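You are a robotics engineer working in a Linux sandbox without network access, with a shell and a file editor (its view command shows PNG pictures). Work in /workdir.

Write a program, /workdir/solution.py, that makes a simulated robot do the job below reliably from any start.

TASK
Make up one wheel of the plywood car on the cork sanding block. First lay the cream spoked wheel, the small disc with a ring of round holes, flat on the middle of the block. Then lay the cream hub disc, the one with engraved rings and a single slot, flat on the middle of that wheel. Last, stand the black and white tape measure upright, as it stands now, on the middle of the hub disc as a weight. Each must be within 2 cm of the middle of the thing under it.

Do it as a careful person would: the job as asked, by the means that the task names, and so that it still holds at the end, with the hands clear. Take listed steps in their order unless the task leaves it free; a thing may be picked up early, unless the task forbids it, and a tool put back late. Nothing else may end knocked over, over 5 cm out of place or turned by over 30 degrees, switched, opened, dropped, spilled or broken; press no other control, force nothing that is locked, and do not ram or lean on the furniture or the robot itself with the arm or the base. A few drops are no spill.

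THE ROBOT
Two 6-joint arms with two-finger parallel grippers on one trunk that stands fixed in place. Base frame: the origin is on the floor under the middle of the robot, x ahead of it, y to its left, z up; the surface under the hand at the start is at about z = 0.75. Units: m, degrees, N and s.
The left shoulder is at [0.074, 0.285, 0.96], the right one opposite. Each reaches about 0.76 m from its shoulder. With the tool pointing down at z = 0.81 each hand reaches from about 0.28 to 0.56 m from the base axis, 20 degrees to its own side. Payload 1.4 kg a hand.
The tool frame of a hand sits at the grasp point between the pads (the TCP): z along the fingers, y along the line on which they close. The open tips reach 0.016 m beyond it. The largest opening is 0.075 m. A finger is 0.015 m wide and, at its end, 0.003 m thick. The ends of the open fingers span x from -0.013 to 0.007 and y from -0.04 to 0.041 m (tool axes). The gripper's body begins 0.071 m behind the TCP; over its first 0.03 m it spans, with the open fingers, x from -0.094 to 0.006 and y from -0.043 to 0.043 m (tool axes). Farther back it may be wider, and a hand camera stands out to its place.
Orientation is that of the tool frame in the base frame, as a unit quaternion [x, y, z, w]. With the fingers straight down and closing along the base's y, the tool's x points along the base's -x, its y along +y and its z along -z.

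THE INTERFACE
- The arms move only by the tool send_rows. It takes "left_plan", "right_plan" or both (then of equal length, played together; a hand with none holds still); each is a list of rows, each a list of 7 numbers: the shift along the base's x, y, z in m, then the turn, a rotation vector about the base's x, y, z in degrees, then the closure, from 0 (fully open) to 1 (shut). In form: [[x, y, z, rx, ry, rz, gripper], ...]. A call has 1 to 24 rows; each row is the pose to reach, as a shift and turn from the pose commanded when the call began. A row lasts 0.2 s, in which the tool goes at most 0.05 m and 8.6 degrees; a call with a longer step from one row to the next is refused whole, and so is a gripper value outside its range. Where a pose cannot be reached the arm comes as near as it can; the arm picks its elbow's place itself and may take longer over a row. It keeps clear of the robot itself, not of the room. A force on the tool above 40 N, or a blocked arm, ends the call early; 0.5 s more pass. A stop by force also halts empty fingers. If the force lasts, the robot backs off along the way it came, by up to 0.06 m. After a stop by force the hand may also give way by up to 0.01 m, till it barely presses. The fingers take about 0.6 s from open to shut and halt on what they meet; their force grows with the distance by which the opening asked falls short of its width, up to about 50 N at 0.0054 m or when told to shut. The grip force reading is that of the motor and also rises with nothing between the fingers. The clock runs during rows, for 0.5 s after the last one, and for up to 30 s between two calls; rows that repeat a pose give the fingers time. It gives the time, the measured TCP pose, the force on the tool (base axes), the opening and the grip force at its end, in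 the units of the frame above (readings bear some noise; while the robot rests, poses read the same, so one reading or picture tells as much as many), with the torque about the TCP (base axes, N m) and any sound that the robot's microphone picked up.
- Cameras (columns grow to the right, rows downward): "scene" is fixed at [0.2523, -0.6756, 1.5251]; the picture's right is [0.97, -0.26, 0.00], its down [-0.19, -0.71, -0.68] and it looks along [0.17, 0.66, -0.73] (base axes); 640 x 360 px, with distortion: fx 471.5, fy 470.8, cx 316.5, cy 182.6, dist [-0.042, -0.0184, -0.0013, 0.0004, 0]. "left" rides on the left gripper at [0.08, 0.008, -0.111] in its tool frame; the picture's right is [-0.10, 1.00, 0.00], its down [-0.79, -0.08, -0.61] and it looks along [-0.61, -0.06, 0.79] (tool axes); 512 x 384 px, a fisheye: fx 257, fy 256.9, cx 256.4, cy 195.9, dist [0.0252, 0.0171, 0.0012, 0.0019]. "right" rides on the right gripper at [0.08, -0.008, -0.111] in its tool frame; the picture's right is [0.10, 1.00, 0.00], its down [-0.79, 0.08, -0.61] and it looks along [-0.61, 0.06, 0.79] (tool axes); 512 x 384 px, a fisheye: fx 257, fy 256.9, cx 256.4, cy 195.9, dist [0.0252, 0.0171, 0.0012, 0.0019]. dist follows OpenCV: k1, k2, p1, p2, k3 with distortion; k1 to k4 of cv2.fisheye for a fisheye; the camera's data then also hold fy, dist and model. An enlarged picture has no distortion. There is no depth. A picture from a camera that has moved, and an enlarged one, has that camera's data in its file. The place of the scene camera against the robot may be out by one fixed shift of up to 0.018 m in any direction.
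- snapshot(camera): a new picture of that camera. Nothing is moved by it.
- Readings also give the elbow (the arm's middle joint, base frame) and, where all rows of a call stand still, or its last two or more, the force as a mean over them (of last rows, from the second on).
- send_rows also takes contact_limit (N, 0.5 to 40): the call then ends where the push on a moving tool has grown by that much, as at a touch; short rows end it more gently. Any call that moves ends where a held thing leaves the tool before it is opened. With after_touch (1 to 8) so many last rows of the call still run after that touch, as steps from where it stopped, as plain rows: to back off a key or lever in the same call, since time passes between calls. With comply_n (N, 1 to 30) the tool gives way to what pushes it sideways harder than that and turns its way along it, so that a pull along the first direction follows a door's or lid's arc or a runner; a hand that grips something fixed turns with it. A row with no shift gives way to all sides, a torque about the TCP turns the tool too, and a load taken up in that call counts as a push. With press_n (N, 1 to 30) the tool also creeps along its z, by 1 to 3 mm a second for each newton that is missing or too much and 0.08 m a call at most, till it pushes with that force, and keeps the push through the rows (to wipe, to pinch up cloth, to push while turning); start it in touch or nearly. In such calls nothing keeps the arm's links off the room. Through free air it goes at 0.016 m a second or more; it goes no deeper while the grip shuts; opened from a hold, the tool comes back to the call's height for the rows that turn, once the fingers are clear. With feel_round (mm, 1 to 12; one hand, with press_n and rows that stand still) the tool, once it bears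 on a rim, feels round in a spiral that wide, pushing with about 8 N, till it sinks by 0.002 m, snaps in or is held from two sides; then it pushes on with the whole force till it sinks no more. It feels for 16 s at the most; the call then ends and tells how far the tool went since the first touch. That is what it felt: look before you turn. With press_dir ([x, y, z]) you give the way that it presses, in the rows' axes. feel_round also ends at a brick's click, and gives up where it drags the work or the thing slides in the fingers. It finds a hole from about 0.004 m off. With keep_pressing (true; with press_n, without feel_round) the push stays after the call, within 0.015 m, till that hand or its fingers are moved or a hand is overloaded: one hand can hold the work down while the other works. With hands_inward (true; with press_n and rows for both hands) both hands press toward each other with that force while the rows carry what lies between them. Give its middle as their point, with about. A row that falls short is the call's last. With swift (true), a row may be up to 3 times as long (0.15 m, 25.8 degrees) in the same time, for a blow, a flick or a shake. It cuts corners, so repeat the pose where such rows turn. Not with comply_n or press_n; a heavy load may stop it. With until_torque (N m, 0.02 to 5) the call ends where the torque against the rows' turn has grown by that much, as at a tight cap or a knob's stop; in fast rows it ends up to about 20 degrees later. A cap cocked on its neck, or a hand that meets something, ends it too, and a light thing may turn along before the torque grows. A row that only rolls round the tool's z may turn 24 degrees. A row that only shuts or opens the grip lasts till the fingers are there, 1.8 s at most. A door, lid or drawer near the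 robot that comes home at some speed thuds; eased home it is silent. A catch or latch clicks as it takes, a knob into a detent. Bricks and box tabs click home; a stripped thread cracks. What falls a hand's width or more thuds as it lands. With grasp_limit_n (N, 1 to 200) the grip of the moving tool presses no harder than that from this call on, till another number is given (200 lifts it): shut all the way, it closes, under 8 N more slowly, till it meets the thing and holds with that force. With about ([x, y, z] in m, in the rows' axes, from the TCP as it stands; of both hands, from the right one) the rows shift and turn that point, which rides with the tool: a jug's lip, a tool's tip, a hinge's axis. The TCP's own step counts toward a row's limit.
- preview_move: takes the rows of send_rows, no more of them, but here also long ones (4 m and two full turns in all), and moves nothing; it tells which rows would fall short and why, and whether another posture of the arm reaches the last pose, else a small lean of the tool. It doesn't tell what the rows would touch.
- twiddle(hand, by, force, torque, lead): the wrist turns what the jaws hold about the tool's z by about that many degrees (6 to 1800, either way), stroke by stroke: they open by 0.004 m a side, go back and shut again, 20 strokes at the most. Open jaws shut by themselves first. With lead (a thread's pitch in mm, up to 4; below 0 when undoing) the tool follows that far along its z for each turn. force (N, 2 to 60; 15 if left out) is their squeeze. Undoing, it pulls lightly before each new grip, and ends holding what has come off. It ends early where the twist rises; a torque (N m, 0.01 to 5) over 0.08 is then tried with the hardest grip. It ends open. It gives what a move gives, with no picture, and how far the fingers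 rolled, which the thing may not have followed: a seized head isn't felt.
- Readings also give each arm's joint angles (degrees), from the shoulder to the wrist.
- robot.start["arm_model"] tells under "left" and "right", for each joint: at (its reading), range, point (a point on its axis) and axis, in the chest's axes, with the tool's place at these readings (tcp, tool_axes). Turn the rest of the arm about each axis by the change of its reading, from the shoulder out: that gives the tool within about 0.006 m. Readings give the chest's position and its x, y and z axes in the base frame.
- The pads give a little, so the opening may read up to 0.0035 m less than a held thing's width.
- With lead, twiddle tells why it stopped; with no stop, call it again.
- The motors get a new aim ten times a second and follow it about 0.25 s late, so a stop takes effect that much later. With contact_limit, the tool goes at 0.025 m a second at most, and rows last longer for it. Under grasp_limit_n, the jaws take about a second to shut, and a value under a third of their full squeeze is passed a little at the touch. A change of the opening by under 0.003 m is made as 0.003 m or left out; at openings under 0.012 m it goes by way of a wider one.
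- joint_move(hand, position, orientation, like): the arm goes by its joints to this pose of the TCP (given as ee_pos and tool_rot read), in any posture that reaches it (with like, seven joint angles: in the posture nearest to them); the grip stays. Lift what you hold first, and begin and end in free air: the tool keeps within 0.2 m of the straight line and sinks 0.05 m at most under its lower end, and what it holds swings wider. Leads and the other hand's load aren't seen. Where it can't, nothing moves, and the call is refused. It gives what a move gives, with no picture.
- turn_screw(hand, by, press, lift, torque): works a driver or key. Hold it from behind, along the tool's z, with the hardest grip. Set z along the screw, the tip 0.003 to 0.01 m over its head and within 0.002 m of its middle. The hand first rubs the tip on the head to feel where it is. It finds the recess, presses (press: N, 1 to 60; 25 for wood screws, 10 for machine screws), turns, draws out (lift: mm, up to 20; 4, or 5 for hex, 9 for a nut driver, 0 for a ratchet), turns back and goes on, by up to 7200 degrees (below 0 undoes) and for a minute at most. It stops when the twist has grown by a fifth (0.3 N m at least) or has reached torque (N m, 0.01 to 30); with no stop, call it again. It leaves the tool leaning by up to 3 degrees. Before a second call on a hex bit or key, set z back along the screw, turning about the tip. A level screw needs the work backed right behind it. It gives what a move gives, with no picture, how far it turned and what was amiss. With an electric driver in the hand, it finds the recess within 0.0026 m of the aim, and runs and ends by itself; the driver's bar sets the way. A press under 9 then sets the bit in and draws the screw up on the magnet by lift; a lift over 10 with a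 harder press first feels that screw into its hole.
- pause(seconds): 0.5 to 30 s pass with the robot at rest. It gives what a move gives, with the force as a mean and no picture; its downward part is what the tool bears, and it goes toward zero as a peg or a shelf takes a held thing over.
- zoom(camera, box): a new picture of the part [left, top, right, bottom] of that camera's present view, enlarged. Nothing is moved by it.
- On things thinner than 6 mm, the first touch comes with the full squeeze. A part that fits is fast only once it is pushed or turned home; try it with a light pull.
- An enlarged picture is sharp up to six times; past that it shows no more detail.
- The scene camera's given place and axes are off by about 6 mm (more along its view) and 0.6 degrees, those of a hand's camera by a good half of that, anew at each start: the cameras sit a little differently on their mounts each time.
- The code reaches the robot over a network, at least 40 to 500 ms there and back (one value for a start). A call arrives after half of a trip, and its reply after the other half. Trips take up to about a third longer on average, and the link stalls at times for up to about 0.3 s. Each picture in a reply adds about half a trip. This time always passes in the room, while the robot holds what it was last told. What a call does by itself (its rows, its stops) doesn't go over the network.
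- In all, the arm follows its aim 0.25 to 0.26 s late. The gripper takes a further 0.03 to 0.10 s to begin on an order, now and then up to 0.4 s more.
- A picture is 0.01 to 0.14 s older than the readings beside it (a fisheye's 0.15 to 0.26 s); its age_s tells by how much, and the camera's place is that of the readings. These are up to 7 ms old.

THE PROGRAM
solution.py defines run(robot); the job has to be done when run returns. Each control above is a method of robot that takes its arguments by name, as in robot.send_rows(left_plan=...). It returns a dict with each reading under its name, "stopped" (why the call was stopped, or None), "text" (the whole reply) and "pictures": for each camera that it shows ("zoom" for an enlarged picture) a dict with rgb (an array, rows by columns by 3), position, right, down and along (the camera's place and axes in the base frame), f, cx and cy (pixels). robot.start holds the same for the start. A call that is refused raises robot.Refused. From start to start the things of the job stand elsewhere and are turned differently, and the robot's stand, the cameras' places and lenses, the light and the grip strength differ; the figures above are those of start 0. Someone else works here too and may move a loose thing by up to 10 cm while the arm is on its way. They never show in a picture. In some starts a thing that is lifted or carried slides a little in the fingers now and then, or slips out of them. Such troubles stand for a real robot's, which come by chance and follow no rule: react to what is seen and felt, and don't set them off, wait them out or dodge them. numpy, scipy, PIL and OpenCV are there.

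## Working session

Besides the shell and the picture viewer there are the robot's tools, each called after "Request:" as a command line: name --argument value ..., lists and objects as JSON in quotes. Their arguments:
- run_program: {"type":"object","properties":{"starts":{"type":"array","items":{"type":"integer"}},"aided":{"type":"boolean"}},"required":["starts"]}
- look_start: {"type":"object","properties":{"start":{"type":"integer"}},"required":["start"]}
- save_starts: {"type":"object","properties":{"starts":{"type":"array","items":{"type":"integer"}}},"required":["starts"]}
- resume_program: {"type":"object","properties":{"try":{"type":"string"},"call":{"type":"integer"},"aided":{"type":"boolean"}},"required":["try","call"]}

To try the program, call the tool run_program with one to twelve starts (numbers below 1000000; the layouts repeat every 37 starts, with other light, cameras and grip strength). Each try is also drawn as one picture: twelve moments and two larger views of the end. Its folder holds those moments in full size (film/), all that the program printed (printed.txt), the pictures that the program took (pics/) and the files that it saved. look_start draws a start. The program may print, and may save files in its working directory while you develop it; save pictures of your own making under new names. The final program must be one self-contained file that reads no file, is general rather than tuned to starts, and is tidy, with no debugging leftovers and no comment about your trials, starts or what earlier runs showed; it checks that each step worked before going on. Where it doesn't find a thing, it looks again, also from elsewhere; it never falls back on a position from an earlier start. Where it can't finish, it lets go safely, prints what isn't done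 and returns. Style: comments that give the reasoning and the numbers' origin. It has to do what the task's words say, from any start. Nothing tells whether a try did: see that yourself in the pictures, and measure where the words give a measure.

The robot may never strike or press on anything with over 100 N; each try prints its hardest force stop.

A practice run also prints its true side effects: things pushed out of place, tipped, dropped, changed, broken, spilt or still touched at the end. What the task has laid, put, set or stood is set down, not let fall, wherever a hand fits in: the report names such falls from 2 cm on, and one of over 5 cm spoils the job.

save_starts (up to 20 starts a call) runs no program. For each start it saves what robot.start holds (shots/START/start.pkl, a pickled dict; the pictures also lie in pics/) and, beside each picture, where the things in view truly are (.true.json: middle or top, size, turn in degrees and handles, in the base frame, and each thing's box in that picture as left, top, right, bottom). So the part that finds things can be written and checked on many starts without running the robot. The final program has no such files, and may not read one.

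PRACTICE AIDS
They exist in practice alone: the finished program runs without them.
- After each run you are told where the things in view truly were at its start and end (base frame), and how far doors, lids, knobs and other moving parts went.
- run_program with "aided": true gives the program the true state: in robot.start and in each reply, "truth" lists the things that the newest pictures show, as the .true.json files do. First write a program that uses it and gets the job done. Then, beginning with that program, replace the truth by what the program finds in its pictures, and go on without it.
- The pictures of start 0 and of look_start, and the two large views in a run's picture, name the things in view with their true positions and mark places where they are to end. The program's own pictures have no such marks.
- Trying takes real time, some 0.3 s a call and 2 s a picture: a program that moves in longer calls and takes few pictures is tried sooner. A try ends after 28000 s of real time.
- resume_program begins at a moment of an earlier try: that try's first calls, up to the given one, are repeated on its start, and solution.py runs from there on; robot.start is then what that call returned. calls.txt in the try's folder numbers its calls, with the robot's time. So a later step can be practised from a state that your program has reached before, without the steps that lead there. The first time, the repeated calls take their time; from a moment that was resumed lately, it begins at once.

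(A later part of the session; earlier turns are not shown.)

View /workdir/tmp/a.png

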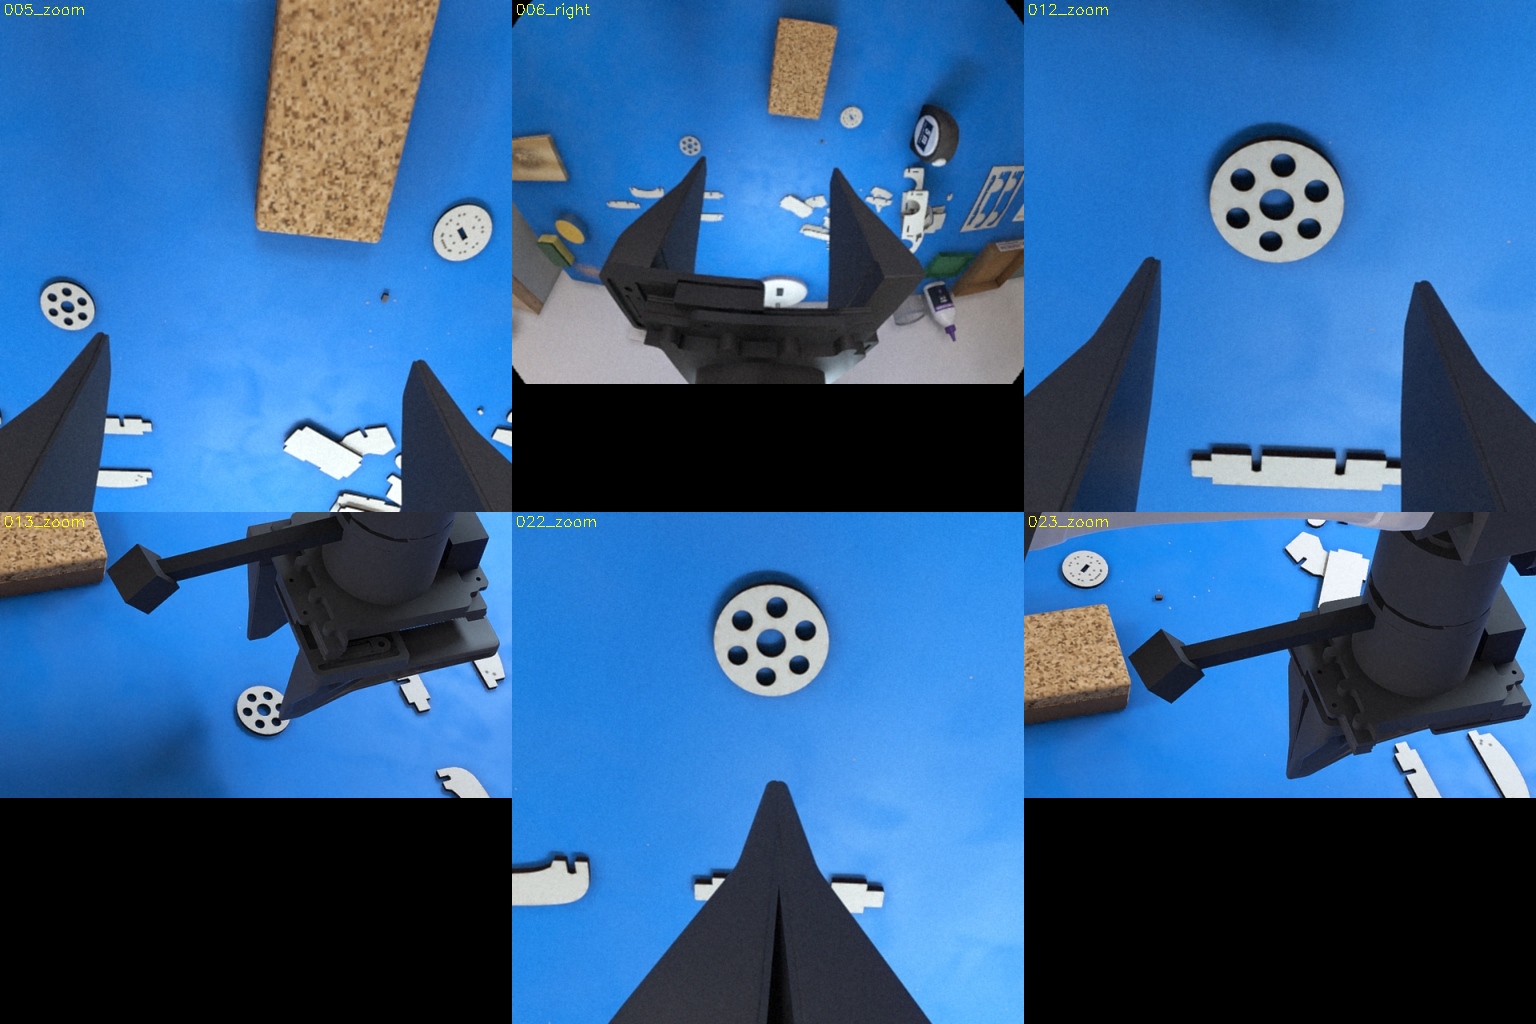

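```bash
cd /workdir; cat > dev/explore_head.py <<'E'
import numpy as np, pickle, time
from scipy.spatial.transform import Rotation as Rot
np.set_printoptions(precision=2,suppress=True,linewidth=200)
LOG=[]
def ori(yaw,lean=0,roll=0): return Rot.from_euler('z',yaw,degrees=True)*Rot.from_euler('y',180-lean,degrees=True)*Rot.from_euler('x',roll,degrees=True)
class X:
    def __init__(s,robot):
        s.robot=robot; s.r=robot.start; LOG.append(('start',{},s.r))
        s.cp={h:np.array(s.r[h+'_ee_pos']) for h in('left','right')}
        s.cR={h:Rot.from_quat(s.r[h+'_tool_rot']) for h in('left','right')}
        s.g={'left':0,'right':0}
    def call(s,name,**k):
        try: r=getattr(s.robot,name)(**k)
        except s.robot.Refused as e:
            print('REFUSED',name,e); return None
        LOG.append((name,k,r))
        if 'right_ee_pos' in r: s.r=r
        return r
    def rows(s,h,rows,tag='',**k):
        r=s.call('send_rows',**{h+'_plan':[list(map(float,x)) for x in rows]},**k)
        s.cp[h]=s.cp[h]+rows[-1][:3]; s.cR[h]=Rot.from_rotvec(rows[-1][3:6],degrees=True)*s.cR[h]; s.g[h]=rows[-1][6]
        s.show(h,tag); return r
    def show(s,h,tag=''):
        r=s.r
        print(f"{tag:8s} t{r['time_s']:6.1f} cmd",np.round(s.cp[h]*1000,1),'err',(np.array(r[h+'_ee_pos'])-s.cp[h])*1000,'rot',np.degrees((Rot.from_quat(r[h+'_tool_rot'])*s.cR[h].inv()).as_rotvec()),'F',r.get(h+'_mean force',r[h+'_ft_force']),'w',r[h+'_gripper_width'],r[h+'_joint angles'],(r['stopped'] or '')[:60],'OOR' if 'out of reach' in r['text'] else '')
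    def goto(s,h,p,R=None,g=None,step=0.03,hold=0,tag='goto',**k):
        R=s.cR[h] if R is None else R; g=s.g[h] if g is None else g
        d=np.array(p)-s.cp[h]; w=np.degrees((R*s.cR[h].inv()).as_rotvec())
        n=int(max(np.linalg.norm(d)/step,np.linalg.norm(w)/6))+1
        return s.rows(h,[list(d*min(1,(i+1)/n))+list(w*min(1,(i+1)/n))+[g] for i in range(n+hold)],tag,**k)
    def by(s,h,d,**k): return s.goto(h,s.cp[h]+np.array(d)/1000,tag=str(d),**k)
    def pause(s,h,t): s.call('pause',seconds=t); s.show(h,'pause')
    def save(s): pickle.dump(LOG,open('log.pkl','wb'))
E
cp dev/explore_head.py solution.py; cat >> solution.py <<'E'
def run(robot):
    x=X(robot); h='right'
    x.goto('left',[0.30,0.3,0.98],ori(0))
    x.goto(h,[0.42,-0.30,0.9],ori(0))
    for P in ([0.42,-0.30,0.80],[0.52,-0.25,0.80]):
        x.goto(h,P,ori(0))
        x.pause(h,0.5); x.pause(h,1); x.pause(h,3)
        for i in range(6): x.by(h,[0,0,-2])
        for i in range(6): x.by(h,[0,0,2])
        for i in range(4): x.by(h,[2,0,0])
        for i in range(4): x.by(h,[-2,0,0])
        for i in range(4): x.by(h,[0,2,0])
        for i in range(4): x.by(h,[0,-2,0])
        x.by(h,[0,0,20],hold=5)
        x.by(h,[0,0,-20],hold=5)
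        x.by(h,[0,0,20],step=0.002)
        x.by(h,[0,0,-20],step=0.002)
    x.goto(h,[0.42,-0.30,0.79],ori(0),g=0.4)
    for i in range(16): x.by(h,[0,0,-3],hold=2)
    for i in range(12): x.by(h,[0,0,3],hold=2)
    x.save()
E
```

```text
(no output)
```

Request:
run_program --starts '[0,9]' --aided true

```text
start 0: the program ran to its end; ended at 131 s after 103 calls; force stops 0; side effects: none; picture: runs/004_start0/film.png
truly, at the start (base frame, m): spoked wheel middle [0.54, -0.309, 0.751], turned 173.0 degrees; sanding block middle [0.428, -0.167, 0.765], turned -4.0 degrees; hub disc middle [0.488, -0.092, 0.751], turned 38.0 degrees; tape measure middle [0.489, 0.024, 0.783], turned 0.0 degrees; side panel middle [0.635, 0.04, 0.807], turned 18.0 degrees; dashboard middle [0.616, -0.009, 0.751], turned -109.0 degrees; windscreen frame middle [0.635, 0.068, 0.789], turned 108.0 degrees; side panel middle [0.63, 0.056, 0.757], turned 18.0 degrees; steering wheel middle [0.638, 0.054, 0.771], turned 108.0 degrees; display base middle [0.555, -0.655, 0.756], turned -90.0 degrees; console rib middle [0.64, -0.01, 0.751], turned -99.0 degrees; wing mirror middle [0.616, 0.139, 0.751], turned 40.0 degrees; bulkhead middle [0.658, 0.048, 0.78], turned 108.0 degrees
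truly, at the end (base frame, m): spoked wheel middle [0.54, -0.309, 0.751], turned 173.0 degrees; sanding block middle [0.428, -0.167, 0.765], turned -4.0 degrees; hub disc middle [0.488, -0.092, 0.751], turned 38.0 degrees; tape measure middle [0.489, 0.024, 0.783], turned 0.0 degrees; axle bar middle [0.63, -0.3, 0.751], turned -90.0 degrees; rear bumper middle [0.629, -0.4, 0.751], turned -90.0 degrees; nose panel middle [0.681, -0.3, 0.751], turned -90.0 degrees; floor plate middle [0.647, -0.149, 0.754], turned -123.0 degrees; seat side middle [0.642, -0.126, 0.751], turned -68.0 degrees; front bumper middle [0.659, -0.46, 0.751], turned -90.0 degrees; wing mirror middle [0.655, -0.09, 0.751], turned -116.0 degrees; cross brace middle [0.699, -0.109, 0.753], turned -105.0 degrees; seat bar middle [0.71, -0.111, 0.751], turned 71.0 degrees; dashboard middle [0.616, -0.009, 0.751], turned -109.0 degrees; cross strip middle [0.709, -0.105, 0.758], turned -108.0 degrees; seat side middle [0.69, -0.082, 0.751], turned -135.0 degrees
8] rot [ 0.23 -0.46  0.11] F [-2.37, 0.28, 7.1] w 0.0451 [0.1, 42.9, 0.0, 96.6, 40.1, 89.8, 0.0]  
[0, 0, -3] t 112.4 cmd [ 420. -300.  748.] err [ 2.3  1.2 17.7] rot [ 0.23 -0.46  0.11] F [-3.35, -0.09, 8.59] w 0.0449 [0.1, 42.9, 0.0, 96.6, 40.1, 89.8, 0.0]  
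[0, 0, -3] t 113.7 cmd [ 420. -300.  745.] err [ 2.3  1.  20.6] rot [ 0.23 -0.46  0.11] F [-3.57, -0.26, 10.45] w 0.0449 [0.1, 42.9, 0.0, 96.6, 40.1, 89.8, 0.0]  
[0, 0, -3] t 115.0 cmd [ 420. -300.  742.] err [ 2.3  1.1 23.2] rot [ 0.34 -0.34  0.11] F [-4.69, -0.11, 12.34] w 0.0449 [0.0, 43.0, 0.0, 96.6, 40.0, 89.7, -0.1]  
[0, 0, 3] t 116.4 cmd [ 420. -300.  745.] err [ 2.3  1.2 20.4] rot [ 0.34 -0.34  0.11] F [-3.34, -0.1, 10.31] w 0.0449 [0.1, 42.9, 0.0, 96.6, 40.1, 89.7, -0.1]  
[0, 0, 3] t 117.7 cmd [ 420. -300.  748.] err [ 2.3  1.2 17.5] rot [ 0.34 -0.34  0.11] F [-2.41, -0.04, 8.74] w 0.0449 [0.0, 42.9, 0.0, 96.5, 40.1, 89.7, -0.1]  
[0, 0, 3] t 119.0 cmd [ 420. -300.  751.] err [ 2.4  1.2 14.6] rot [ 0.34 -0.34  0.11] F [-2.35, 0.04, 6.97] w 0.0451 [0.0, 42.9, 0.0, 96.5, 40.1, 89.7, -0.1]  
[0, 0, 3] t 120.3 cmd [ 420. -300.  754.] err [ 2.3  1.5 11.7] rot [ 0.34 -0.34  0.23] F [1.53, 0.07, 5.68] w 0.0451 [0.1, 42.9, 0.0, 96.5, 40.1, 89.7, -0.1]  
[0, 0, 3] t 121.7 cmd [ 420. -300.  757.] err [2.5 1.6 8.8] rot [ 0.34 -0.34  0.23] F [0.87, 0.12, 4.03] w 0.0451 [0.1, 42.9, 0.0, 96.5, 40.1, 89.7, -0.1]  
[0, 0, 3] t 123.0 cmd [ 420. -300.  760.] err [2.5 1.5 5.9] rot [ 0.34 -0.34  0.11] F [-0.37, 0.42, 2.48] w 0.0451 [0.1, 42.9, 0.0, 96.5, 40.2, 89.7, -0.1]  
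[0, 0, 3] t 124.3 cmd [ 420. -300.  763.] err [2.5 1.8 3. ] rot [ 0.34 -0.34  0.23] F [-1.4, -0.35, 1.45] w 0.0451 [0.1, 42.9, 0.0, 96.5, 40.2, 89.7, -0.1]  
[0, 0, 3] t 125.6 cmd [ 420. -300.  766.] err [2.3 1.8 0.2] rot [ 0.34 -0.34  0.23] F [1.12, 0.26, -0.06] w 0.0451 [0.1, 42.8, 0.0, 96.5, 40.2, 89.7, -0.1]  
[0, 0, 3] t 126.9 cmd [ 420. -300.  769.] err [ 0.4  1.7 -2.3] rot [0.34 0.11 0.23] F [0.46, -0.07, -1.01] w 0.0451 [0.1, 42.8, 0.0, 96.5, 40.7, 89.7, -0.1]  
[0, 0, 3] t 128.2 cmd [ 420. -300.  772.] err [-2.4  1.5 -4.7] rot [0.34 0.69 0.23] F [-0.59, 0.18, -1.79] w 0.0451 [0.1, 42.8, 0.0, 96.5, 41.4, 89.7, -0.1]  
[0, 0, 3] t 129.5 cmd [ 420. -300.  775.] err [-3.2  1.3 -6. ] rot [0.34 0.92 0.11] F [2.11, -0.03, -2.69] w 0.0451 [0.1, 42.6, 0.0, 96.5, 41.8, 89.7, -0.1]  
[0, 0, 3] t 130.8 cmd [ 420. -300.  778.] err [-4.2  1.6 -6.8] rot [0.34 1.03 0.23] F [0.14, -0.01, -2.79] w 0.0451 [0.1, 42.3, 0.0, 96.4, 42.4, 89.7, -0.1]

start 9: the program ran to its end; ended at 132 s after 103 calls; force stops 0; side effects: none; picture: runs/004_start9/film.png
truly, at the start (base frame, m): spoked wheel middle [0.525, -0.227, 0.751], turned -23.0 degrees; sanding block middle [0.364, -0.107, 0.765], turned -21.0 degrees; hub disc middle [0.468, 0.001, 0.751], turned 13.0 degrees; tape measure middle [0.446, 0.18, 0.783], turned 0.0 degrees; display base middle [0.505, -0.605, 0.756], turned -90.0 degrees; side panel middle [0.585, 0.09, 0.807], turned 18.0 degrees; windscreen frame middle [0.585, 0.118, 0.789], turned 108.0 degrees; wing mirror middle [0.566, 0.189, 0.751], turned 40.0 degrees; steering wheel middle [0.588, 0.104, 0.771], turned 108.0 degrees; side panel middle [0.58, 0.106, 0.757], turned 18.0 degrees; dashboard middle [0.566, 0.041, 0.751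], turned -109.0 degrees; bulkhead middle [0.608, 0.098, 0.78], turned 108.0 degrees; front bumper middle [0.609, -0.41, 0.751], turned -90.0 degrees; console rib middle [0.59, 0.04, 0.751], turned -99.0 degrees; rear bumper middle [0.579, -0.35, 0.751], turned -90.0 degrees; belly plate middle [0.622, 0.173, 0.751], turned -78.0 degrees
truly, at the end (base frame, m): spoked wheel middle [0.525, -0.227, 0.751], turned -23.0 degrees; sanding block middle [0.364, -0.107, 0.765], turned -21.0 degrees; hub disc middle [0.468, 0.001, 0.751], turned 13.0 degrees; tape measure middle [0.446, 0.18, 0.783], turned 0.0 degrees; axle bar middle [0.58, -0.25, 0.751], turned -90.0 degrees; rear bumper middle [0.579, -0.35, 0.751], turned -90.0 degrees; nose panel middle [0.631, -0.25, 0.751], turned -90.0 degrees; front bumper middle [0.609, -0.41, 0.751], turned -90.0 degrees; wood chip middle [0.478, -0.076, 0.751], turned -102.0 degrees; floor plate middle [0.597, -0.099, 0.754], turned -123.0 degrees; seat side middle [0.592, -0.076, 0.751], turned -68.0 degrees; display base middle [0.505, -0.605, 0.756], turned -90.0 degrees; wing mirror middle [0.605, -0.04, 0.751], turned -116.0 degrees; cross brace middle [0.649, -0.059, 0.753], turned -105.0 degrees; pliers middle [0.743, -0.413, 0.758], turned -78.0 degrees; seat bar middle [0.66, -0.061, 0.751], turned 71.0 degrees
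3.1  0.7 14.9] rot [ 0.11 -0.57 -0.46] F [-2.73, 0.56, 7.65] w 0.0449 [0.0, 42.8, 0.0, 96.6, 40.0, 89.9, 0.5]  
[0, 0, -3] t 112.8 cmd [ 420. -300.  748.] err [ 3.1  0.9 17.6] rot [ 0.11 -0.57 -0.46] F [-2.85, 0.18, 8.85] w 0.0449 [0.0, 42.8, 0.0, 96.6, 40.0, 90.0, 0.5]  
[0, 0, -3] t 114.2 cmd [ 420. -300.  745.] err [ 3.1  0.9 20.5] rot [ 0.   -0.57 -0.46] F [-3.63, 0.76, 11.04] w 0.0449 [0.0, 42.9, 0.0, 96.6, 39.9, 90.0, 0.5]  
[0, 0, -3] t 115.5 cmd [ 420. -300.  742.] err [ 3.1  0.9 23.4] rot [ 0.   -0.57 -0.46] F [-4.15, 0.51, 11.43] w 0.0449 [0.0, 42.9, 0.0, 96.6, 39.9, 90.0, 0.5]  
[0, 0, 3] t 116.9 cmd [ 420. -300.  745.] err [ 3.1  0.9 20.5] rot [ 0.   -0.57 -0.46] F [-3.84, 0.5, 9.96] w 0.0449 [0.0, 42.9, 0.0, 96.6, 40.0, 90.0, 0.5]  
[0, 0, 3] t 118.2 cmd [ 420. -300.  748.] err [ 3.1  0.9 17.6] rot [ 0.   -0.57 -0.46] F [-3.33, 0.59, 8.54] w 0.0449 [0.0, 42.9, 0.0, 96.5, 40.0, 90.0, 0.5]  
[0, 0, 3] t 119.5 cmd [ 420. -300.  751.] err [ 3.1  0.9 14.8] rot [ 0.   -0.57 -0.46] F [-1.78, 0.47, 7.31] w 0.0449 [0.0, 42.9, 0.0, 96.5, 40.0, 90.0, 0.5]  
[0, 0, 3] t 120.9 cmd [ 420. -300.  754.] err [ 3.1  0.9 12. ] rot [ 0.   -0.57 -0.46] F [-1.31, 0.8, 5.53] w 0.0449 [0.0, 42.8, 0.0, 96.5, 40.1, 90.0, 0.5]  
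[0, 0, 3] t 122.2 cmd [ 420. -300.  757.] err [3.2 0.9 9.1] rot [ 0.   -0.57 -0.46] F [-0.92, 0.46, 3.8] w 0.0449 [0.0, 42.8, 0.0, 96.5, 40.1, 90.0, 0.5]  
[0, 0, 3] t 123.5 cmd [ 420. -300.  760.] err [3.1 1.2 6.4] rot [ 0.   -0.57 -0.34] F [1.32, 0.33, 2.37] w 0.0449 [0.1, 42.8, 0.0, 96.5, 40.1, 90.0, 0.5]  
[0, 0, 3] t 124.9 cmd [ 420. -300.  763.] err [3.1 0.9 3.5] rot [ 0.11 -0.57 -0.46] F [0.47, 0.66, 1.54] w 0.0449 [0.0, 42.8, 0.0, 96.5, 40.2, 90.0, 0.5]  
[0, 0, 3] t 126.3 cmd [ 420. -300.  766.] err [2.9 0.9 0.8] rot [ 0.11 -0.57 -0.46] F [1.54, 0.58, -0.49] w 0.0449 [0.0, 42.8, 0.0, 96.5, 40.2, 89.9, 0.5]  
[0, 0, 3] t 127.6 cmd [ 420. -300.  769.] err [ 1.   0.7 -1.9] rot [ 0.11 -0.11 -0.46] F [1.28, 0.26, -0.92] w 0.0449 [0.0, 42.7, 0.0, 96.5, 40.7, 89.9, 0.5]  
[0, 0, 3] t 128.9 cmd [ 420. -300.  772.] err [-1.7  0.9 -4.3] rot [ 0.    0.57 -0.46] F [2.11, 0.51, -2.11] w 0.0449 [0.0, 42.7, 0.0, 96.5, 41.4, 89.9, 0.5]  
[0, 0, 3] t 130.3 cmd [ 420. -300.  775.] err [-3.   0.6 -5.5] rot [ 0.    0.8  -0.46] F [0.71, 0.55, -2.33] w 0.0449 [0.0, 42.5, 0.0, 96.4, 41.8, 89.9, 0.5]  
[0, 0, 3] t 131.6 cmd [ 420. -300.  778.] err [-3.3  0.8 -5.9] rot [ 0.    0.92 -0.46] F [-0.39, 0.0, -2.52] w 0.0449 [0.0, 42.2, 0.0, 96.4, 42.3, 89.9, 0.5]
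```

```bash
cd /workdir; cut -c1-175 runs/004_start0/printed.txt | sed 's/w 0.0[0-9]* //; s/t *[0-9.]* cmd//' | head -91
```

```text
goto      [300. 300. 980.] err [-0.3  1.9 -0.4] rot [0.57 0.23 0.34] F [-0.4, 0.0, -0.2] [-0.1, 2.6, 0.0, 102.0, 75.5, 90.6, 0.2]  
goto      [ 420. -300.  900.] err [ 1. -1.  2.] rot [ 0.23 -0.34  0.11] F [-6.9, -0.1, -0.8] [-0.2, 30.8, 0.0, 83.0, 65.8, 89.8, -0.3]  
goto      [ 420. -300.  800.] err [ 4.6 -0.7  5.7] rot [ 0.23 -0.69  0.11] F [-0.6, -0.5, 1.6] [-0.2, 38.4, 0.0, 93.9, 47.0, 89.8, -0.2]  
pause     [ 420. -300.  800.] err [ 4.5 -0.8  5.7] rot [ 0.23 -0.69  0.11] F [-0.23, -0.43, 1.38] [-0.2, 38.4, 0.0, 93.9, 47.0, 89.8, -0.2]  
pause     [ 420. -300.  800.] err [ 4.4 -0.7  5.6] rot [ 0.23 -0.69  0.11] F [0.23, -0.61, 1.73] [-0.2, 38.4, 0.0, 93.9, 47.0, 89.8, -0.2]  
pause     [ 420. -300.  800.] err [ 4.2 -0.7  5.4] rot [ 0.23 -0.69  0.11] F [-0.07, -0.36, 1.56] [-0.2, 38.4, 0.0, 93.9, 47.0, 89.8, -0.2]  
[0, 0, -2]  [ 420. -300.  798.] err [ 4.4 -0.3  6.2] rot [ 0.23 -0.8   0.11] F [-0.6, -0.5, 1.7] [-0.1, 38.5, 0.0, 94.1, 46.7, 89.8, -0.2]  
[0, 0, -2]  [ 420. -300.  796.] err [ 4.2 -0.8  5.9] rot [ 0.23 -0.69  0.11] F [-0.8, -0.5, 1.5] [-0.2, 38.7, 0.0, 94.3, 46.3, 89.8, -0.2]  
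[0, 0, -2]  [ 420. -300.  794.] err [ 4.4 -0.3  6.1] rot [ 0.23 -0.69  0.11] F [-0.5, -0.6, 1.6] [-0.1, 38.9, 0.0, 94.4, 46.0, 89.8, -0.2]  
[0, 0, -2]  [ 420. -300.  792.] err [ 3.4 -0.4  5.6] rot [ 0.23 -0.69  0.11] F [-0.2, 0.0, 2.4] [-0.1, 39.1, 0.0, 94.8, 45.4, 89.8, -0.2]  
[0, 0, -2]  [ 420. -300.  790.] err [ 3.5 -0.7  5.8] rot [ 0.23 -0.69  0.  ] F [0.0, -1.2, 2.0] [-0.1, 39.3, 0.0, 95.0, 45.1, 89.8, -0.2]  
[0, 0, -2]  [ 420. -300.  788.] err [ 3.2 -0.8  5.5] rot [ 0.23 -0.69  0.  ] F [0.3, -0.3, 1.5] [-0.2, 39.5, 0.0, 95.2, 44.7, 89.8, -0.2]  
[0, 0, 2]  [ 420. -300.  790.] err [ 3.1 -0.8  3.7] rot [ 0.23 -0.69  0.  ] F [0.3, 0.0, 0.5] [-0.2, 39.4, 0.0, 95.2, 44.7, 89.8, -0.2]  
[0, 0, 2]  [ 420. -300.  792.] err [ 3.  -0.4  1.6] rot [ 0.23 -0.57  0.  ] F [-0.7, -1.0, 1.4] [-0.1, 39.5, 0.0, 95.2, 44.8, 89.8, -0.1]  
[0, 0, 2]  [ 420. -300.  794.] err [ 1.8 -0.3  0.1] rot [ 0.23 -0.34  0.  ] F [-3.4, 0.4, 0.4] [-0.1, 39.5, 0.0, 95.1, 45.1, 89.8, -0.1]  
[0, 0, 2]  [ 420. -300.  796.] err [ 0.  -0.3 -1.4] rot [0.23 0.11 0.  ] F [2.5, -0.6, -1.9] [-0.1, 39.4, 0.0, 95.1, 45.5, 89.8, -0.1]  
[0, 0, 2]  [ 420. -300.  798.] err [-1.6 -0.1 -2.8] rot [0.23 0.46 0.  ] F [1.3, -0.6, -1.8] [-0.1, 39.4, 0.0, 95.1, 46.0, 89.8, -0.1]  
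[0, 0, 2]  [ 420. -300.  800.] err [-2.4 -0.1 -4.7] rot [0.23 0.57 0.  ] F [-0.3, -0.8, -1.6] [-0.1, 39.4, 0.0, 95.1, 46.1, 89.8, -0.1]  
[2, 0, 0]  [ 422. -300.  800.] err [-2.8 -0.1 -3.7] rot [0.23 0.46 0.  ] F [-1.6, -0.3, -0.9] [-0.1, 39.4, 0.0, 94.7, 46.4, 89.8, -0.1]  
[2, 0, 0]  [ 424. -300.  800.] err [-0.8 -0.2 -0.7] rot [0.23 0.11 0.  ] F [0.7, 0.6, 0.4] [-0.1, 39.5, 0.0, 93.8, 46.8, 89.8, -0.1]  
[2, 0, 0]  [ 426. -300.  800.] err [-0.5  0.1  1.1] rot [ 0.23 -0.23  0.  ] F [-3.0, 0.3, 0.7] [-0.1, 39.5, 0.0, 93.2, 47.1, 89.8, -0.1]  
[2, 0, 0]  [ 428. -300.  800.] err [ 0.5 -0.3  2.5] rot [ 0.23 -0.46  0.  ] F [-5.2, -0.4, -0.4] [-0.1, 39.7, 0.0, 92.5, 47.4, 89.8, -0.1]  
[-2, 0, 0]  [ 426. -300.  800.] err [ 2.7 -0.4  2.5] rot [ 0.23 -0.46  0.  ] F [1.2, -0.1, 1.0] [-0.1, 39.7, 0.0, 92.5, 47.3, 89.8, -0.1]  
[-2, 0, 0]  [ 424. -300.  800.] err [1.2 0.  0.7] rot [ 0.23 -0.11  0.  ] F [6.0, -1.0, 0.1] [0.0, 39.6, 0.0, 93.2, 47.1, 89.8, -0.1]  
[-2, 0, 0]  [ 422. -300.  800.] err [-0.7 -0.4 -2.1] rot [0.23 0.34 0.  ] F [2.4, -0.1, -0.7] [-0.1, 39.6, 0.0, 94.0, 46.8, 89.8, -0.1]  
[-2, 0, 0]  [ 420. -300.  800.] err [-1.2  0.  -3.6] rot [0.23 0.69 0.  ] F [3.8, 0.0, -0.9] [-0.1, 39.6, 0.0, 94.6, 46.6, 89.8, -0.1]  
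[0, 2, 0]  [ 420. -298.  800.] err [-1.4 -0.8 -4. ] rot [0.23 0.69 0.  ] F [4.3, -0.3, -1.0] [0.1, 39.6, 0.0, 94.7, 46.5, 89.8, 0.1]  
[0, 2, 0]  [ 420. -296.  800.] err [-1.4 -0.9 -4. ] rot [0.23 0.69 0.11] F [2.8, 0.1, -1.3] [0.4, 39.6, 0.0, 94.7, 46.5, 89.8, 0.3]  
[0, 2, 0]  [ 420. -294.  800.] err [-1.4 -0.9 -3.9] rot [0.23 0.69 0.  ] F [3.1, -1.4, -0.7] [0.7, 39.5, 0.0, 94.7, 46.5, 89.8, 0.6]  
[0, 2, 0]  [ 420. -292.  800.] err [-1.2 -0.7 -4. ] rot [0.23 0.69 0.  ] F [6.3, -1.8, -1.3] [1.0, 39.5, 0.0, 94.7, 46.5, 89.8, 1.0]  
[0, -2, 0]  [ 420. -294.  800.] err [-1.8  0.6 -4.2] rot [ 0.23  0.69 -0.11] F [4.8, 0.0, -0.9] [0.8, 39.5, 0.0, 94.8, 46.4, 89.8, 0.9]  
[0, -2, 0]  [ 420. -296.  800.] err [-1.6  1.7 -4. ] rot [ 0.23  0.69 -0.23] F [2.3, -0.7, -1.2] [0.7, 39.5, 0.0, 94.8, 46.4, 89.8, 0.9]  
[0, -2, 0]  [ 420. -298.  800.] err [-1.6  2.3 -4.2] rot [ 0.23  0.69 -0.11] F [0.7, 0.4, -1.3] [0.5, 39.5, 0.0, 94.8, 46.4, 89.8, 0.6]  
[0, -2, 0]  [ 420. -300.  800.] err [-1.7  2.3 -3.8] rot [ 0.23  0.69 -0.23] F [3.1, 0.3, -1.4] [0.3, 39.4, 0.0, 94.8, 46.4, 89.8, 0.4]  
[0, 0, 20]  [ 420. -300.  820.] err [-3.5  1.7 -5.8] rot [ 0.23  1.03 -0.23] F [-0.8, 0.63, -2.39] [0.2, 37.4, 0.0, 93.7, 49.8, 89.8, 0.4]  
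[0, 0, -20]  [ 420. -300.  800.] err [4.2 1.2 7.4] rot [ 0.23 -1.15 -0.23] F [-0.17, 0.49, 2.26] [0.1, 37.7, 0.0, 94.5, 46.7, 89.8, 0.3]  
[0, 0, 20]  [ 420. -300.  820.] err [-4.   2.1 -7.3] rot [ 0.23  1.15 -0.11] F [-0.7, -0.1, -2.2] [0.2, 37.7, 0.0, 93.7, 49.7, 89.8, 0.3]  
[0, 0, -20]  [ 420. -300.  800.] err [3.  1.7 5.9] rot [ 0.23 -0.69 -0.11] F [0.5, -0.4, 1.6] [0.2, 38.1, 0.0, 94.4, 46.9, 89.8, 0.3]  
goto      [ 520. -250.  800.] err [ 1.1 -0.1  5. ] rot [ 0.23 -0.46  0.  ] F [-11.3, -1.0, 0.5] [5.6, 63.3, 0.0, 48.1, 68.2, 89.8, 5.5]  
pause     [ 520. -250.  800.] err [1.5 0.  5.1] rot [ 0.34 -0.46  0.11] F [-6.72, -1.25, 0.33] [5.6, 63.2, 0.0, 48.1, 68.2, 89.8, 5.5]  
pause     [ 520. -250.  800.] err [1.5 0.  5.1] rot [ 0.34 -0.46  0.11] F [-6.61, -1.1, 0.5] [5.6, 63.2, 0.0, 48.0, 68.2, 89.8, 5.5]  
pause     [ 520. -250.  800.] err [1.6 0.2 5. ] rot [ 0.23 -0.46  0.11] F [-6.43, -0.96, 0.53] [5.6, 63.3, 0.0, 48.0, 68.2, 89.8, 5.5]  
[0, 0, -2]  [ 520. -250.  798.] err [1.4 0.1 5.8] rot [ 0.23 -0.46  0.11] F [-4.8, -0.7, 0.8] [5.6, 63.4, 0.0, 48.0, 68.1, 89.8, 5.5]  
[0, 0, -2]  [ 520. -250.  796.] err [2.4 0.2 6.6] rot [ 0.34 -0.69  0.11] F [-2.3, -0.3, 1.5] [5.6, 63.5, 0.0, 48.1, 67.7, 89.8, 5.5]  
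[0, 0, -2]  [ 520. -250.  794.] err [2.9 0.4 8.1] rot [ 0.23 -0.8   0.11] F [-0.6, 0.2, 1.4] [5.6, 63.6, 0.0, 48.1, 67.5, 89.8, 5.5]  
[0, 0, -2]  [ 520. -250.  792.] err [3.4 0.6 7. ] rot [ 0.34 -0.69  0.11] F [0.4, -0.4, 0.9] [5.6, 63.9, 0.0, 48.2, 67.2, 89.8, 5.5]  
[0, 0, -2]  [ 520. -250.  790.] err [3.2 0.4 6.5] rot [ 0.34 -0.69  0.11] F [5.6, -0.1, 1.8] [5.6, 64.0, 0.0, 48.4, 66.8, 89.8, 5.5]  
[0, 0, -2]  [ 520. -250.  788.] err [2.6 0.5 6.6] rot [ 0.34 -0.57  0.  ] F [0.3, -0.6, 1.2] [5.6, 64.0, 0.0, 48.9, 66.4, 89.8, 5.6]  
[0, 0, 2]  [ 520. -250.  790.] err [2.6 0.2 4.6] rot [ 0.34 -0.57  0.  ] F [-1.4, -1.1, 2.0] [5.6, 64.1, 0.0, 48.9, 66.4, 89.8, 5.6]  
[0, 0, 2]  [ 520. -250.  792.] err [2.2 0.  2.5] rot [ 0.23 -0.46  0.  ] F [-8.8, -0.7, 1.1] [5.6, 64.1, 0.0, 48.8, 66.6, 89.8, 5.6]  
[0, 0, 2]  [ 520. -250.  794.] err [1.8 0.1 0.8] rot [ 0.23 -0.46  0.  ] F [-0.4, -0.4, 1.4] [5.6, 64.1, 0.0, 48.8, 66.7, 89.8, 5.6]  
[0, 0, 2]  [ 520. -250.  796.] err [ 0.4  0.2 -0.9] rot [ 0.23 -0.11  0.  ] F [-0.9, -0.3, 0.5] [5.6, 64.1, 0.0, 48.8, 67.0, 89.8, 5.6]  
[0, 0, 2]  [ 520. -250.  798.] err [-0.5  0.3 -2.3] rot [0.23 0.23 0.  ] F [-4.5, -0.3, 1.2] [5.6, 64.1, 0.0, 48.7, 67.4, 89.8, 5.6]  
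[0, 0, 2]  [ 520. -250.  800.] err [-1.4  0.  -3.1] rot [0.11 0.34 0.  ] F [-5.2, -0.6, -0.9] [5.6, 64.1, 0.0, 48.4, 67.9, 89.8, 5.6]  
[2, 0, 0]  [ 522. -250.  800.] err [0.2 0.3 0.9] rot [ 0.23 -0.11  0.  ] F [-10.0, -0.7, -0.4] [5.6, 64.3, 0.0, 47.1, 68.5, 89.8, 5.6]  
[2, 0, 0]  [ 524. -250.  800.] err [0.5 0.2 2.9] rot [ 0.23 -0.46  0.  ] F [-10.4, -0.6, 0.7] [5.6, 64.8, 0.0, 45.6, 69.2, 89.8, 5.6]  
[2, 0, 0]  [ 526. -250.  800.] err [0.9 0.6 2.7] rot [ 0.23 -0.46  0.  ] F [-6.3, -0.6, -0.5] [5.6, 65.5, 0.0, 44.2, 69.7, 89.8, 5.6]  
[2, 0, 0]  [ 528. -250.  800.] err [0.7 0.6 4. ] rot [ 0.23 -0.46  0.  ] F [-7.7, -1.1, -0.2] [5.6, 66.3, 0.0, 42.2, 70.9, 89.8, 5.6]  
[-2, 0, 0]  [ 526. -250.  800.] err [ 2.9 -0.2  3.5] rot [ 0.23 -0.57 -0.11] F [7.6, 0.0, 0.5] [5.5, 66.2, 0.0, 42.8, 70.5, 89.8, 5.6]  
[-2, 0, 0]  [ 524. -250.  800.] err [-1.1 -0.1 -3.3] rot [0.11 0.46 0.  ] F [4.4, 0.2, -0.6] [5.6, 66.0, 0.0, 44.8, 69.7, 89.8, 5.6]  
[-2, 0, 0]  [ 522. -250.  800.] err [-2.   0.1 -6. ] rot [0.11 0.8  0.  ] F [11.3, 0.1, 0.1] [5.6, 65.4, 0.0, 46.5, 68.8, 89.8, 5.6]  
[-2, 0, 0]  [ 520. -250.  800.] err [-2.  -0.1 -6.2] rot [0.11 0.92 0.  ] F [15.1, 1.9, -1.4] [5.6, 64.7, 0.0, 48.0, 68.1, 89.8, 5.6]  
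[0, 2, 0]  [ 520. -248.  800.] err [-2.8 -1.4 -6.6] rot [0.11 1.15 0.  ] F [-5.4, -1.1, -1.7] [5.7, 64.9, 0.0, 47.8, 68.4, 89.8, 5.7]  
[0, 2, 0]  [ 520. -246.  800.] err [-2.5 -2.6 -6.4] rot [0.11 1.03 0.  ] F [1.0, -0.8, -1.6] [5.8, 64.8, 0.0, 47.8, 68.3, 89.8, 5.8]  
[0, 2, 0]  [ 520. -244.  800.] err [-2.8 -1.8 -6.5] rot [0.11 1.03 0.  ] F [-7.7, -2.3, -0.2] [6.1, 64.9, 0.0, 47.8, 68.4, 89.8, 6.1]  
[0, 2, 0]  [ 520. -242.  800.] err [-2.7 -2.2 -6. ] rot [0.11 0.92 0.  ] F [1.0, 0.1, -1.6] [6.3, 64.8, 0.0, 47.8, 68.3, 89.8, 6.3]  
[0, -2, 0]  [ 520. -244.  800.] err [-2.7 -0.5 -5.9] rot [0.11 0.92 0.  ] F [3.6, 0.4, -0.9] [6.3, 64.8, 0.0, 47.8, 68.3, 89.8, 6.2]  
[0, -2, 0]  [ 520. -246.  800.] err [-2.4 -0.1 -5.8] rot [ 0.11  0.8  -0.11] F [10.9, 1.3, -1.4] [6.1, 64.8, 0.0, 47.8, 68.2, 89.8, 6.2]  
[0, -2, 0]  [ 520. -248.  800.] err [-2.5  1.5 -6. ] rot [ 0.11  0.92 -0.23] F [1.0, -0.2, -0.5] [6.0, 64.8, 0.0, 47.8, 68.3, 89.8, 6.2]  
[0, -2, 0]  [ 520. -250.  800.] err [-2.3  3.  -5.8] rot [ 0.11  0.8  -0.11] F [8.5, 2.0, -0.5] [6.0, 64.7, 0.0, 48.0, 68.2, 89.8, 6.1]  
[0, 0, 20]  [ 520. -250.  820.] err [-4.   2.1 -9.7] rot [ 0.    1.38 -0.23] F [0.48, 0.35, -2.41] [5.9, 64.1, 0.0, 45.6, 71.7, 89.8, 6.0]  
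[0, 0, -20]  [ 520. -250.  800.] err [1.6 2.8 2.1] rot [ 0.23 -0.34 -0.23] F [1.0, 0.47, 0.58] [5.9, 63.9, 0.0, 47.5, 68.4, 89.8, 6.0]  
[0, 0, 20]  [ 520. -250.  820.] err [-3.5  2.  -9.8] rot [ 0.    1.15 -0.11] F [-0.2, 0.2, -1.9] [5.9, 64.0, 0.0, 45.8, 71.4, 89.8, 6.0]  
[0, 0, -20]  [ 520. -250.  800.] err [0.6 2.1 1.9] rot [ 0.23 -0.11 -0.23] F [-2.8, 0.5, 0.3] [5.8, 63.8, 0.0, 47.8, 68.3, 89.8, 6.0]  
goto      [ 420. -300.  790.] err [-1.4  2.6 -3.8] rot [ 0.11  0.57 -0.23] F [1.8, -0.1, -0.8] [0.3, 40.6, 0.0, 95.4, 44.6, 89.9, 0.5]  
[0, 0, -3]  [ 420. -300.  787.] err [-1.8  1.6 -1.5] rot [0.11 0.57 0.  ] F [3.65, 0.28, -0.49] [0.2, 40.6, 0.0, 95.6, 44.5, 89.9, 0.2]  
[0, 0, -3]  [ 420. -300.  784.] err [-0.4  1.1  1.3] rot [0.11 0.34 0.11] F [2.71, 0.49, 0.18] [0.1, 40.6, 0.0, 95.6, 44.1, 89.9, 0.1]  
[0, 0, -3]  [ 420. -300.  781.] err [1.6 1.2 3.6] rot [ 0.11 -0.23  0.11] F [1.18, 0.72, 0.97] [0.1, 40.6, 0.0, 95.6, 43.6, 89.9, 0.1]  
[0, 0, -3]  [ 420. -300.  778.] err [3.3 1.5 5.5] rot [ 0.11 -0.57  0.11] F [0.22, 0.57, 1.83] [0.2, 40.7, 0.0, 95.6, 43.0, 89.9, 0.1]  
[0, 0, -3]  [ 420. -300.  775.] err [2.5 1.1 4.7] rot [ 0.11 -0.46  0.11] F [0.1, 0.61, 2.24] [0.1, 41.1, 0.0, 96.0, 42.4, 89.9, 0.0]  
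[0, 0, -3]  [ 420. -300.  772.] err [2.8 1.1 4.6] rot [ 0.11 -0.46  0.11] F [-1.01, 0.39, 1.44] [0.1, 41.6, 0.0, 96.0, 42.0, 89.9, 0.0]  
[0, 0, -3]  [ 420. -300.  769.] err [2.8 1.2 4.8] rot [ 0.11 -0.57  0.11] F [0.07, 0.16, 1.61] [0.1, 41.9, 0.0, 96.3, 41.3, 89.9, 0.0]  
[0, 0, -3]  [ 420. -300.  766.] err [2.9 1.5 4.5] rot [ 0.11 -0.57  0.23] F [0.41, -0.4, 1.81] [0.2, 42.2, 0.0, 96.4, 40.8, 89.9, 0.0]  
[0, 0, -3]  [ 420. -300.  763.] err [2.3 0.9 4.6] rot [ 0.11 -0.46  0.11] F [-0.56, 0.42, 1.86] [0.1, 42.6, 0.0, 96.6, 40.3, 89.9, 0.0]  
[0, 0, -3]  [ 420. -300.  760.] err [2.4 1.  6.1] rot [ 0.11 -0.46  0.11] F [1.4, 0.42, 2.79] [0.1, 42.8, 0.0, 96.6, 40.1, 89.9, 0.0]  
[0, 0, -3]  [ 420. -300.  757.] err [2.4 0.9 9. ] rot [ 0.11 -0.46  0.11] F [-1.98, 0.48, 4.76] [0.1, 42.8, 0.0, 96.6, 40.1, 89.9, 0.0]  
[0, 0, -3]  [ 420. -300.  754.] err [ 2.4  0.9 11.9] rot [ 0.11 -0.46  0.11] F [-1.81, 0.14, 5.67] [0.1, 42.8, 0.0, 96.6, 40.1, 89.9, 0.0]  
[0, 0, -3]  [ 420. -300.  751.] err [ 2.4  0.9 14.8] rot [ 0.23 -0.46  0.11] F [-2.37, 0.28, 7.1] [0.1, 42.9, 0.0, 96.6, 40.1, 89.8, 0.0]  
[0, 0, -3]  [ 420. -300.  748.] err [ 2.3  1.2 17.7] rot [ 0.23 -0.46  0.11] F [-3.35, -0.09, 8.59] [0.1, 42.9, 0.0, 96.6, 40.1, 89.8, 0.0]  
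[0, 0, -3]  [ 420. -300.  745.] err [ 2.3  1.  20.6] rot [ 0.23 -0.46  0.11] F [-3.57, -0.26, 10.45] [0.1, 42.9, 0.0, 96.6, 40.1, 89.8, 0.0]  
[0, 0, -3]  [ 420. -300.  742.] err [ 2.3  1.1 23.2] rot [ 0.34 -0.34  0.11] F [-4.69, -0.11, 12.34] [0.0, 43.0, 0.0, 96.6, 40.0, 89.7, -0.1]  
```

```bash
cd /workdir; cat > dev/kin.py <<'E'
import numpy as np
from scipy.spatial.transform import Rotation as Rot
J=[0,1,3,4,5,6]
def rodr(a,t):
    K=np.array([[0,-a[2],a[1]],[a[2],0,-a[0]],[-a[1],a[0],0]]); return np.eye(3)+np.sin(t)*K+(1-np.cos(t))*K@K
class Kin:
    def __init__(s,start,h):
        m=start['arm_model'][h]; o=np.array(start['chest position'])
        s.q0=np.radians(m['at'])[J]; s.lim=np.radians(m['range'])[J]; s.P=np.array(m['point'])[J]+o; s.A=np.array(m['axis'])[J]
        s.A/=np.linalg.norm(s.A,axis=1)[:,None]
        s.p=np.array(m['tcp'])+o; s.R=Rot.from_matrix(np.array(m['tool_axes']).T).as_matrix()
    def fk(s,q):
        R=np.eye(3); t=np.zeros(3); ax=[];pt=[]
        for i in range(6):
            ax.append(R@s.A[i]); pt.append(R@s.P[i]+t)
            Q=rodr(s.A[i],q[i]-s.q0[i]); t=t+R@(s.P[i]-Q@s.P[i]); R=R@Q
        p=R@s.p+t; ax=np.array(ax)
        return p,R@s.R,np.vstack([np.cross(ax,p-np.array(pt)).T,ax.T])
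    def ik(s,p,R,q=None):
        q=s.q0.copy() if q is None else q.copy()
        for it in range(60):
            pp,RR,Jc=s.fk(q); e=np.r_[p-pp,0.2*Rot.from_matrix(R@RR.T).as_rotvec()]; Jc[3:]*=0.2
            if np.abs(e).max()<1e-5: return q,True
            d=np.linalg.solve(Jc.T@Jc+1e-5*np.eye(6),Jc.T@e); d*=min(1,0.4/np.abs(d).max())
            q=np.clip(q+d,s.lim[:,0],s.lim[:,1])
        return q,False
E
python3 - <<'E'
import sys,pickle; sys.path.insert(0,'dev')
from kin import *
np.set_printoptions(precision=2,suppress=True,linewidth=200)
L=pickle.load(open('runs/003_start0/log.pkl','rb'))
k=Kin(L[0][2],'right')
for n,a,r in L:
    if 'right_ee_pos' in r:
        p,R,_=k.fk(np.radians(r['right_joint angles'])[J]); print((p-r['right_ee_pos'])*1000,np.degrees(Rot.from_matrix(R@Rot.from_quat(r['right_tool_rot']).as_matrix().T).as_rotvec()))
# friction per joint
L=pickle.load(open('runs/004_start0/log.pkl','rb'))
s=L[0][2]; cp=np.array(s['right_ee_pos']); cR=Rot.from_quat(s['right_tool_rot']); qp=None
for n,a,r in L[1:78]:
    if 'right_plan' in a:
        w=a['right_plan'][-1]; cp=cp+w[:3]; cR=Rot.from_rotvec(w[3:6],degrees=True)*cR
        qm,_=k.ik(np.array(r['right_ee_pos']),Rot.from_quat(r['right_tool_rot']).as_matrix(),np.radians(r['right_joint angles'])[J])
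        qc,_=k.ik(cp,cR.as_matrix(),qm)
        if qp is not None and np.abs(w[:3]).max()>0.01: print(np.array(w[:3])*1000,'dq',np.degrees(qm-qp),'lag',np.degrees(qc-qm))
        qp=qm
E
cp dev/explore_head.py solution.py; cat >> solution.py <<'E'
def box(x,cam,P,half):
    p=x.call('snapshot',camera=cam)['pictures'][cam] if cam!='scene' else x.robot.start['pictures']['scene']
    return p
def pix(p,P):
    X=np.array([p['right'],p['down'],p['along']])@(np.array(P)-p['position'])
    if p['model']=='fisheye':
        r=np.hypot(*X[:2]); d=np.arctan2(r,X[2])/r
    else: d=1/X[2]
    return np.array([p['cx'],p['cy']])+p['f']*X[:2]*d
def zoom(x,cam,c,half,hy=None):
    hy=hy or half
    return x.call('zoom',camera=cam,box=[int(c[0]-half),int(c[1]-hy),int(c[0]+half),int(c[1]+hy)])
def run(robot):
    x=X(robot); h='right'
    T={t['name']:np.array(t['centre']) for t in robot.start['truth']}
    st=robot.start; p0=st['pictures'][h]; R0=Rot.from_quat(st[h+'_tool_rot'])
    def handcam():
        R=Rot.from_quat(x.r[h+'_tool_rot'])*R0.inv(); p=dict(p0)
        for k in('right','down','along'): p[k]=R.apply(p0[k])
        p['position']=R.apply(p0['position']-st[h+'_ee_pos'])+x.r[h+'_ee_pos']; return p
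    x.goto('left',[0.25,0.4,0.98],ori(0))
    S=st['pictures']['scene']
    x.goto(h,[0.40,-0.30,1.0],ori(0))
    x.goto(h,[0.40,-0.33,0.98],Rot.from_euler('x',-48,degrees=True)*ori(0),g=0)
    zoom(x,'scene',pix(S,x.r['right_ee_pos']),53,30)
    zoom(x,'scene',pix(S,x.r['right_ee_pos']),160,90)
    x.goto(h,[0.35,-0.30,0.9],ori(0))
    zoom(x,h,(190,170),43); zoom(x,h,(325,170),43); zoom(x,h,(256,170),90)
    x.goto(h,[0.35,-0.30,0.9],g=0.4,hold=3); zoom(x,h,(256,170),64)
    x.goto(h,[0.35,-0.30,0.9],g=1,hold=3); zoom(x,h,(256,170),43)
    x.goto(h,[0.35,-0.30,0.9],g=0,hold=3)
    W=T['spoked wheel']
    x.goto(h,W+[0,0,0.12],ori(0,10))
    x.call('snapshot',camera=h)
    for n in ('spoked wheel','hub disc'): zoom(x,h,pix(handcam(),T[n]),43)
    for yaw,lean,d in [(0,10,[0,0,0.06]),(0,10,[0,0,0.045]),(0,10,[0,0,0.03]),(0,10,[0,0,0.06]),(0,10,[-0.03,0,0.06]),(0,10,[0,0.03,0.06]),(0,10,[0,-0.03,0.06]),(0,20,[0,0,0.06]),(0,0,[-0.02,0,0.06]),(45,5,[0,0,0.06]),(90,0,[0,0,0.06]),(0,10,[0,0,0.06]),(-45,5,[0,0,0.06]),(-80,0,[0,0,0.06])]:
        x.goto(h,W+d,ori(yaw,lean),hold=2)
        zoom(x,h,pix(handcam(),W),50)
    x.save()
E
```

```text
[ 0.62  0.07 -0.15] [-0.01  0.05  0.02]
[ 0.42 -0.03 -0.15] [-0.01  0.05  0.02]
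[ 0.16 -0.2  -0.08] [ 0.04 -0.02 -0.02]
[ 0.06  0.11 -0.11] [-0.02 -0.01 -0.02]
[ 0.25 -0.41  0.11] [-0.02  0.11  0.06]
[-0.19  0.04 -0.82] [ 0.03  0.07 -0.01]
[-0.12 -0.04 -0.58] [0.03 0.05 0.03]
[-0.1   0.15 -0.21] [ 0.03 -0.05  0.03]
[-0.16  0.35  0.45] [ 0.04 -0.02  0.03]
[ 0.18 -0.36 -0.06] [-0.07  0.   -0.06]
[-0.08 -0.01 -0.16] [0.04 0.06 0.05]
[   0.    0. -100.] dq [  0.04   7.6   10.8  -18.75  -0.     0.04] lag [ 0.18  0.34  1.03 -0.68  0.23  0.29]
[ 0.  0. 20.] dq [-0.09 -1.95 -1.19  3.49 -0.   -0.09] lag [-0.12 -0.82 -0.29  0.08  0.23 -0.35]
[  0.   0. -20.] dq [-0.07  0.25  0.89 -3.31  0.01 -0.07] lag [-0.05  1.    0.4  -0.25  0.23 -0.28]
[ 0.  0. 20.] dq [ 0.14 -0.09 -0.75  3.13 -0.01  0.02] lag [-0.19 -0.98 -0.42  0.26  0.23 -0.3 ]
[  0.   0. -20.] dq [-0.06  0.42  0.65 -2.9   0.01 -0.05] lag [-0.13  0.67  0.5  -0.48  0.23 -0.25]
[100.  50.   0.] dq [  5.45  25.08 -46.13  21.26   0.04   5.33] lag [ 0.08  0.63 -0.01 -0.15  0.18  0.08]
[ 0.  0. 20.] dq [-0.07 -0.55 -2.5   3.63  0.05  0.04] lag [-0.22 -1.2  -0.14 -0.03  0.14 -0.44]
[  0.   0. -20.] dq [-0.   -0.32  2.18 -3.59 -0.05  0.  ] lag [-0.21  0.    0.54 -0.17  0.19 -0.44]
[ 0.  0. 20.] dq [ 0.    0.13 -1.83  3.21  0.07 -0.11] lag [-0.22 -1.01 -0.48  0.36  0.12 -0.33]
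[  0.   0. -20.] dq [-0.08 -0.15  1.96 -3.09 -0.1   0.04] lag [-0.14  0.02  0.41 -0.29  0.22 -0.37]
[-100.  -50.  -10.] dq [ -5.51 -23.22  47.62 -23.69   0.1   -5.51] lag [-0.3  -0.68  0.08  0.02  0.12 -0.52]
```

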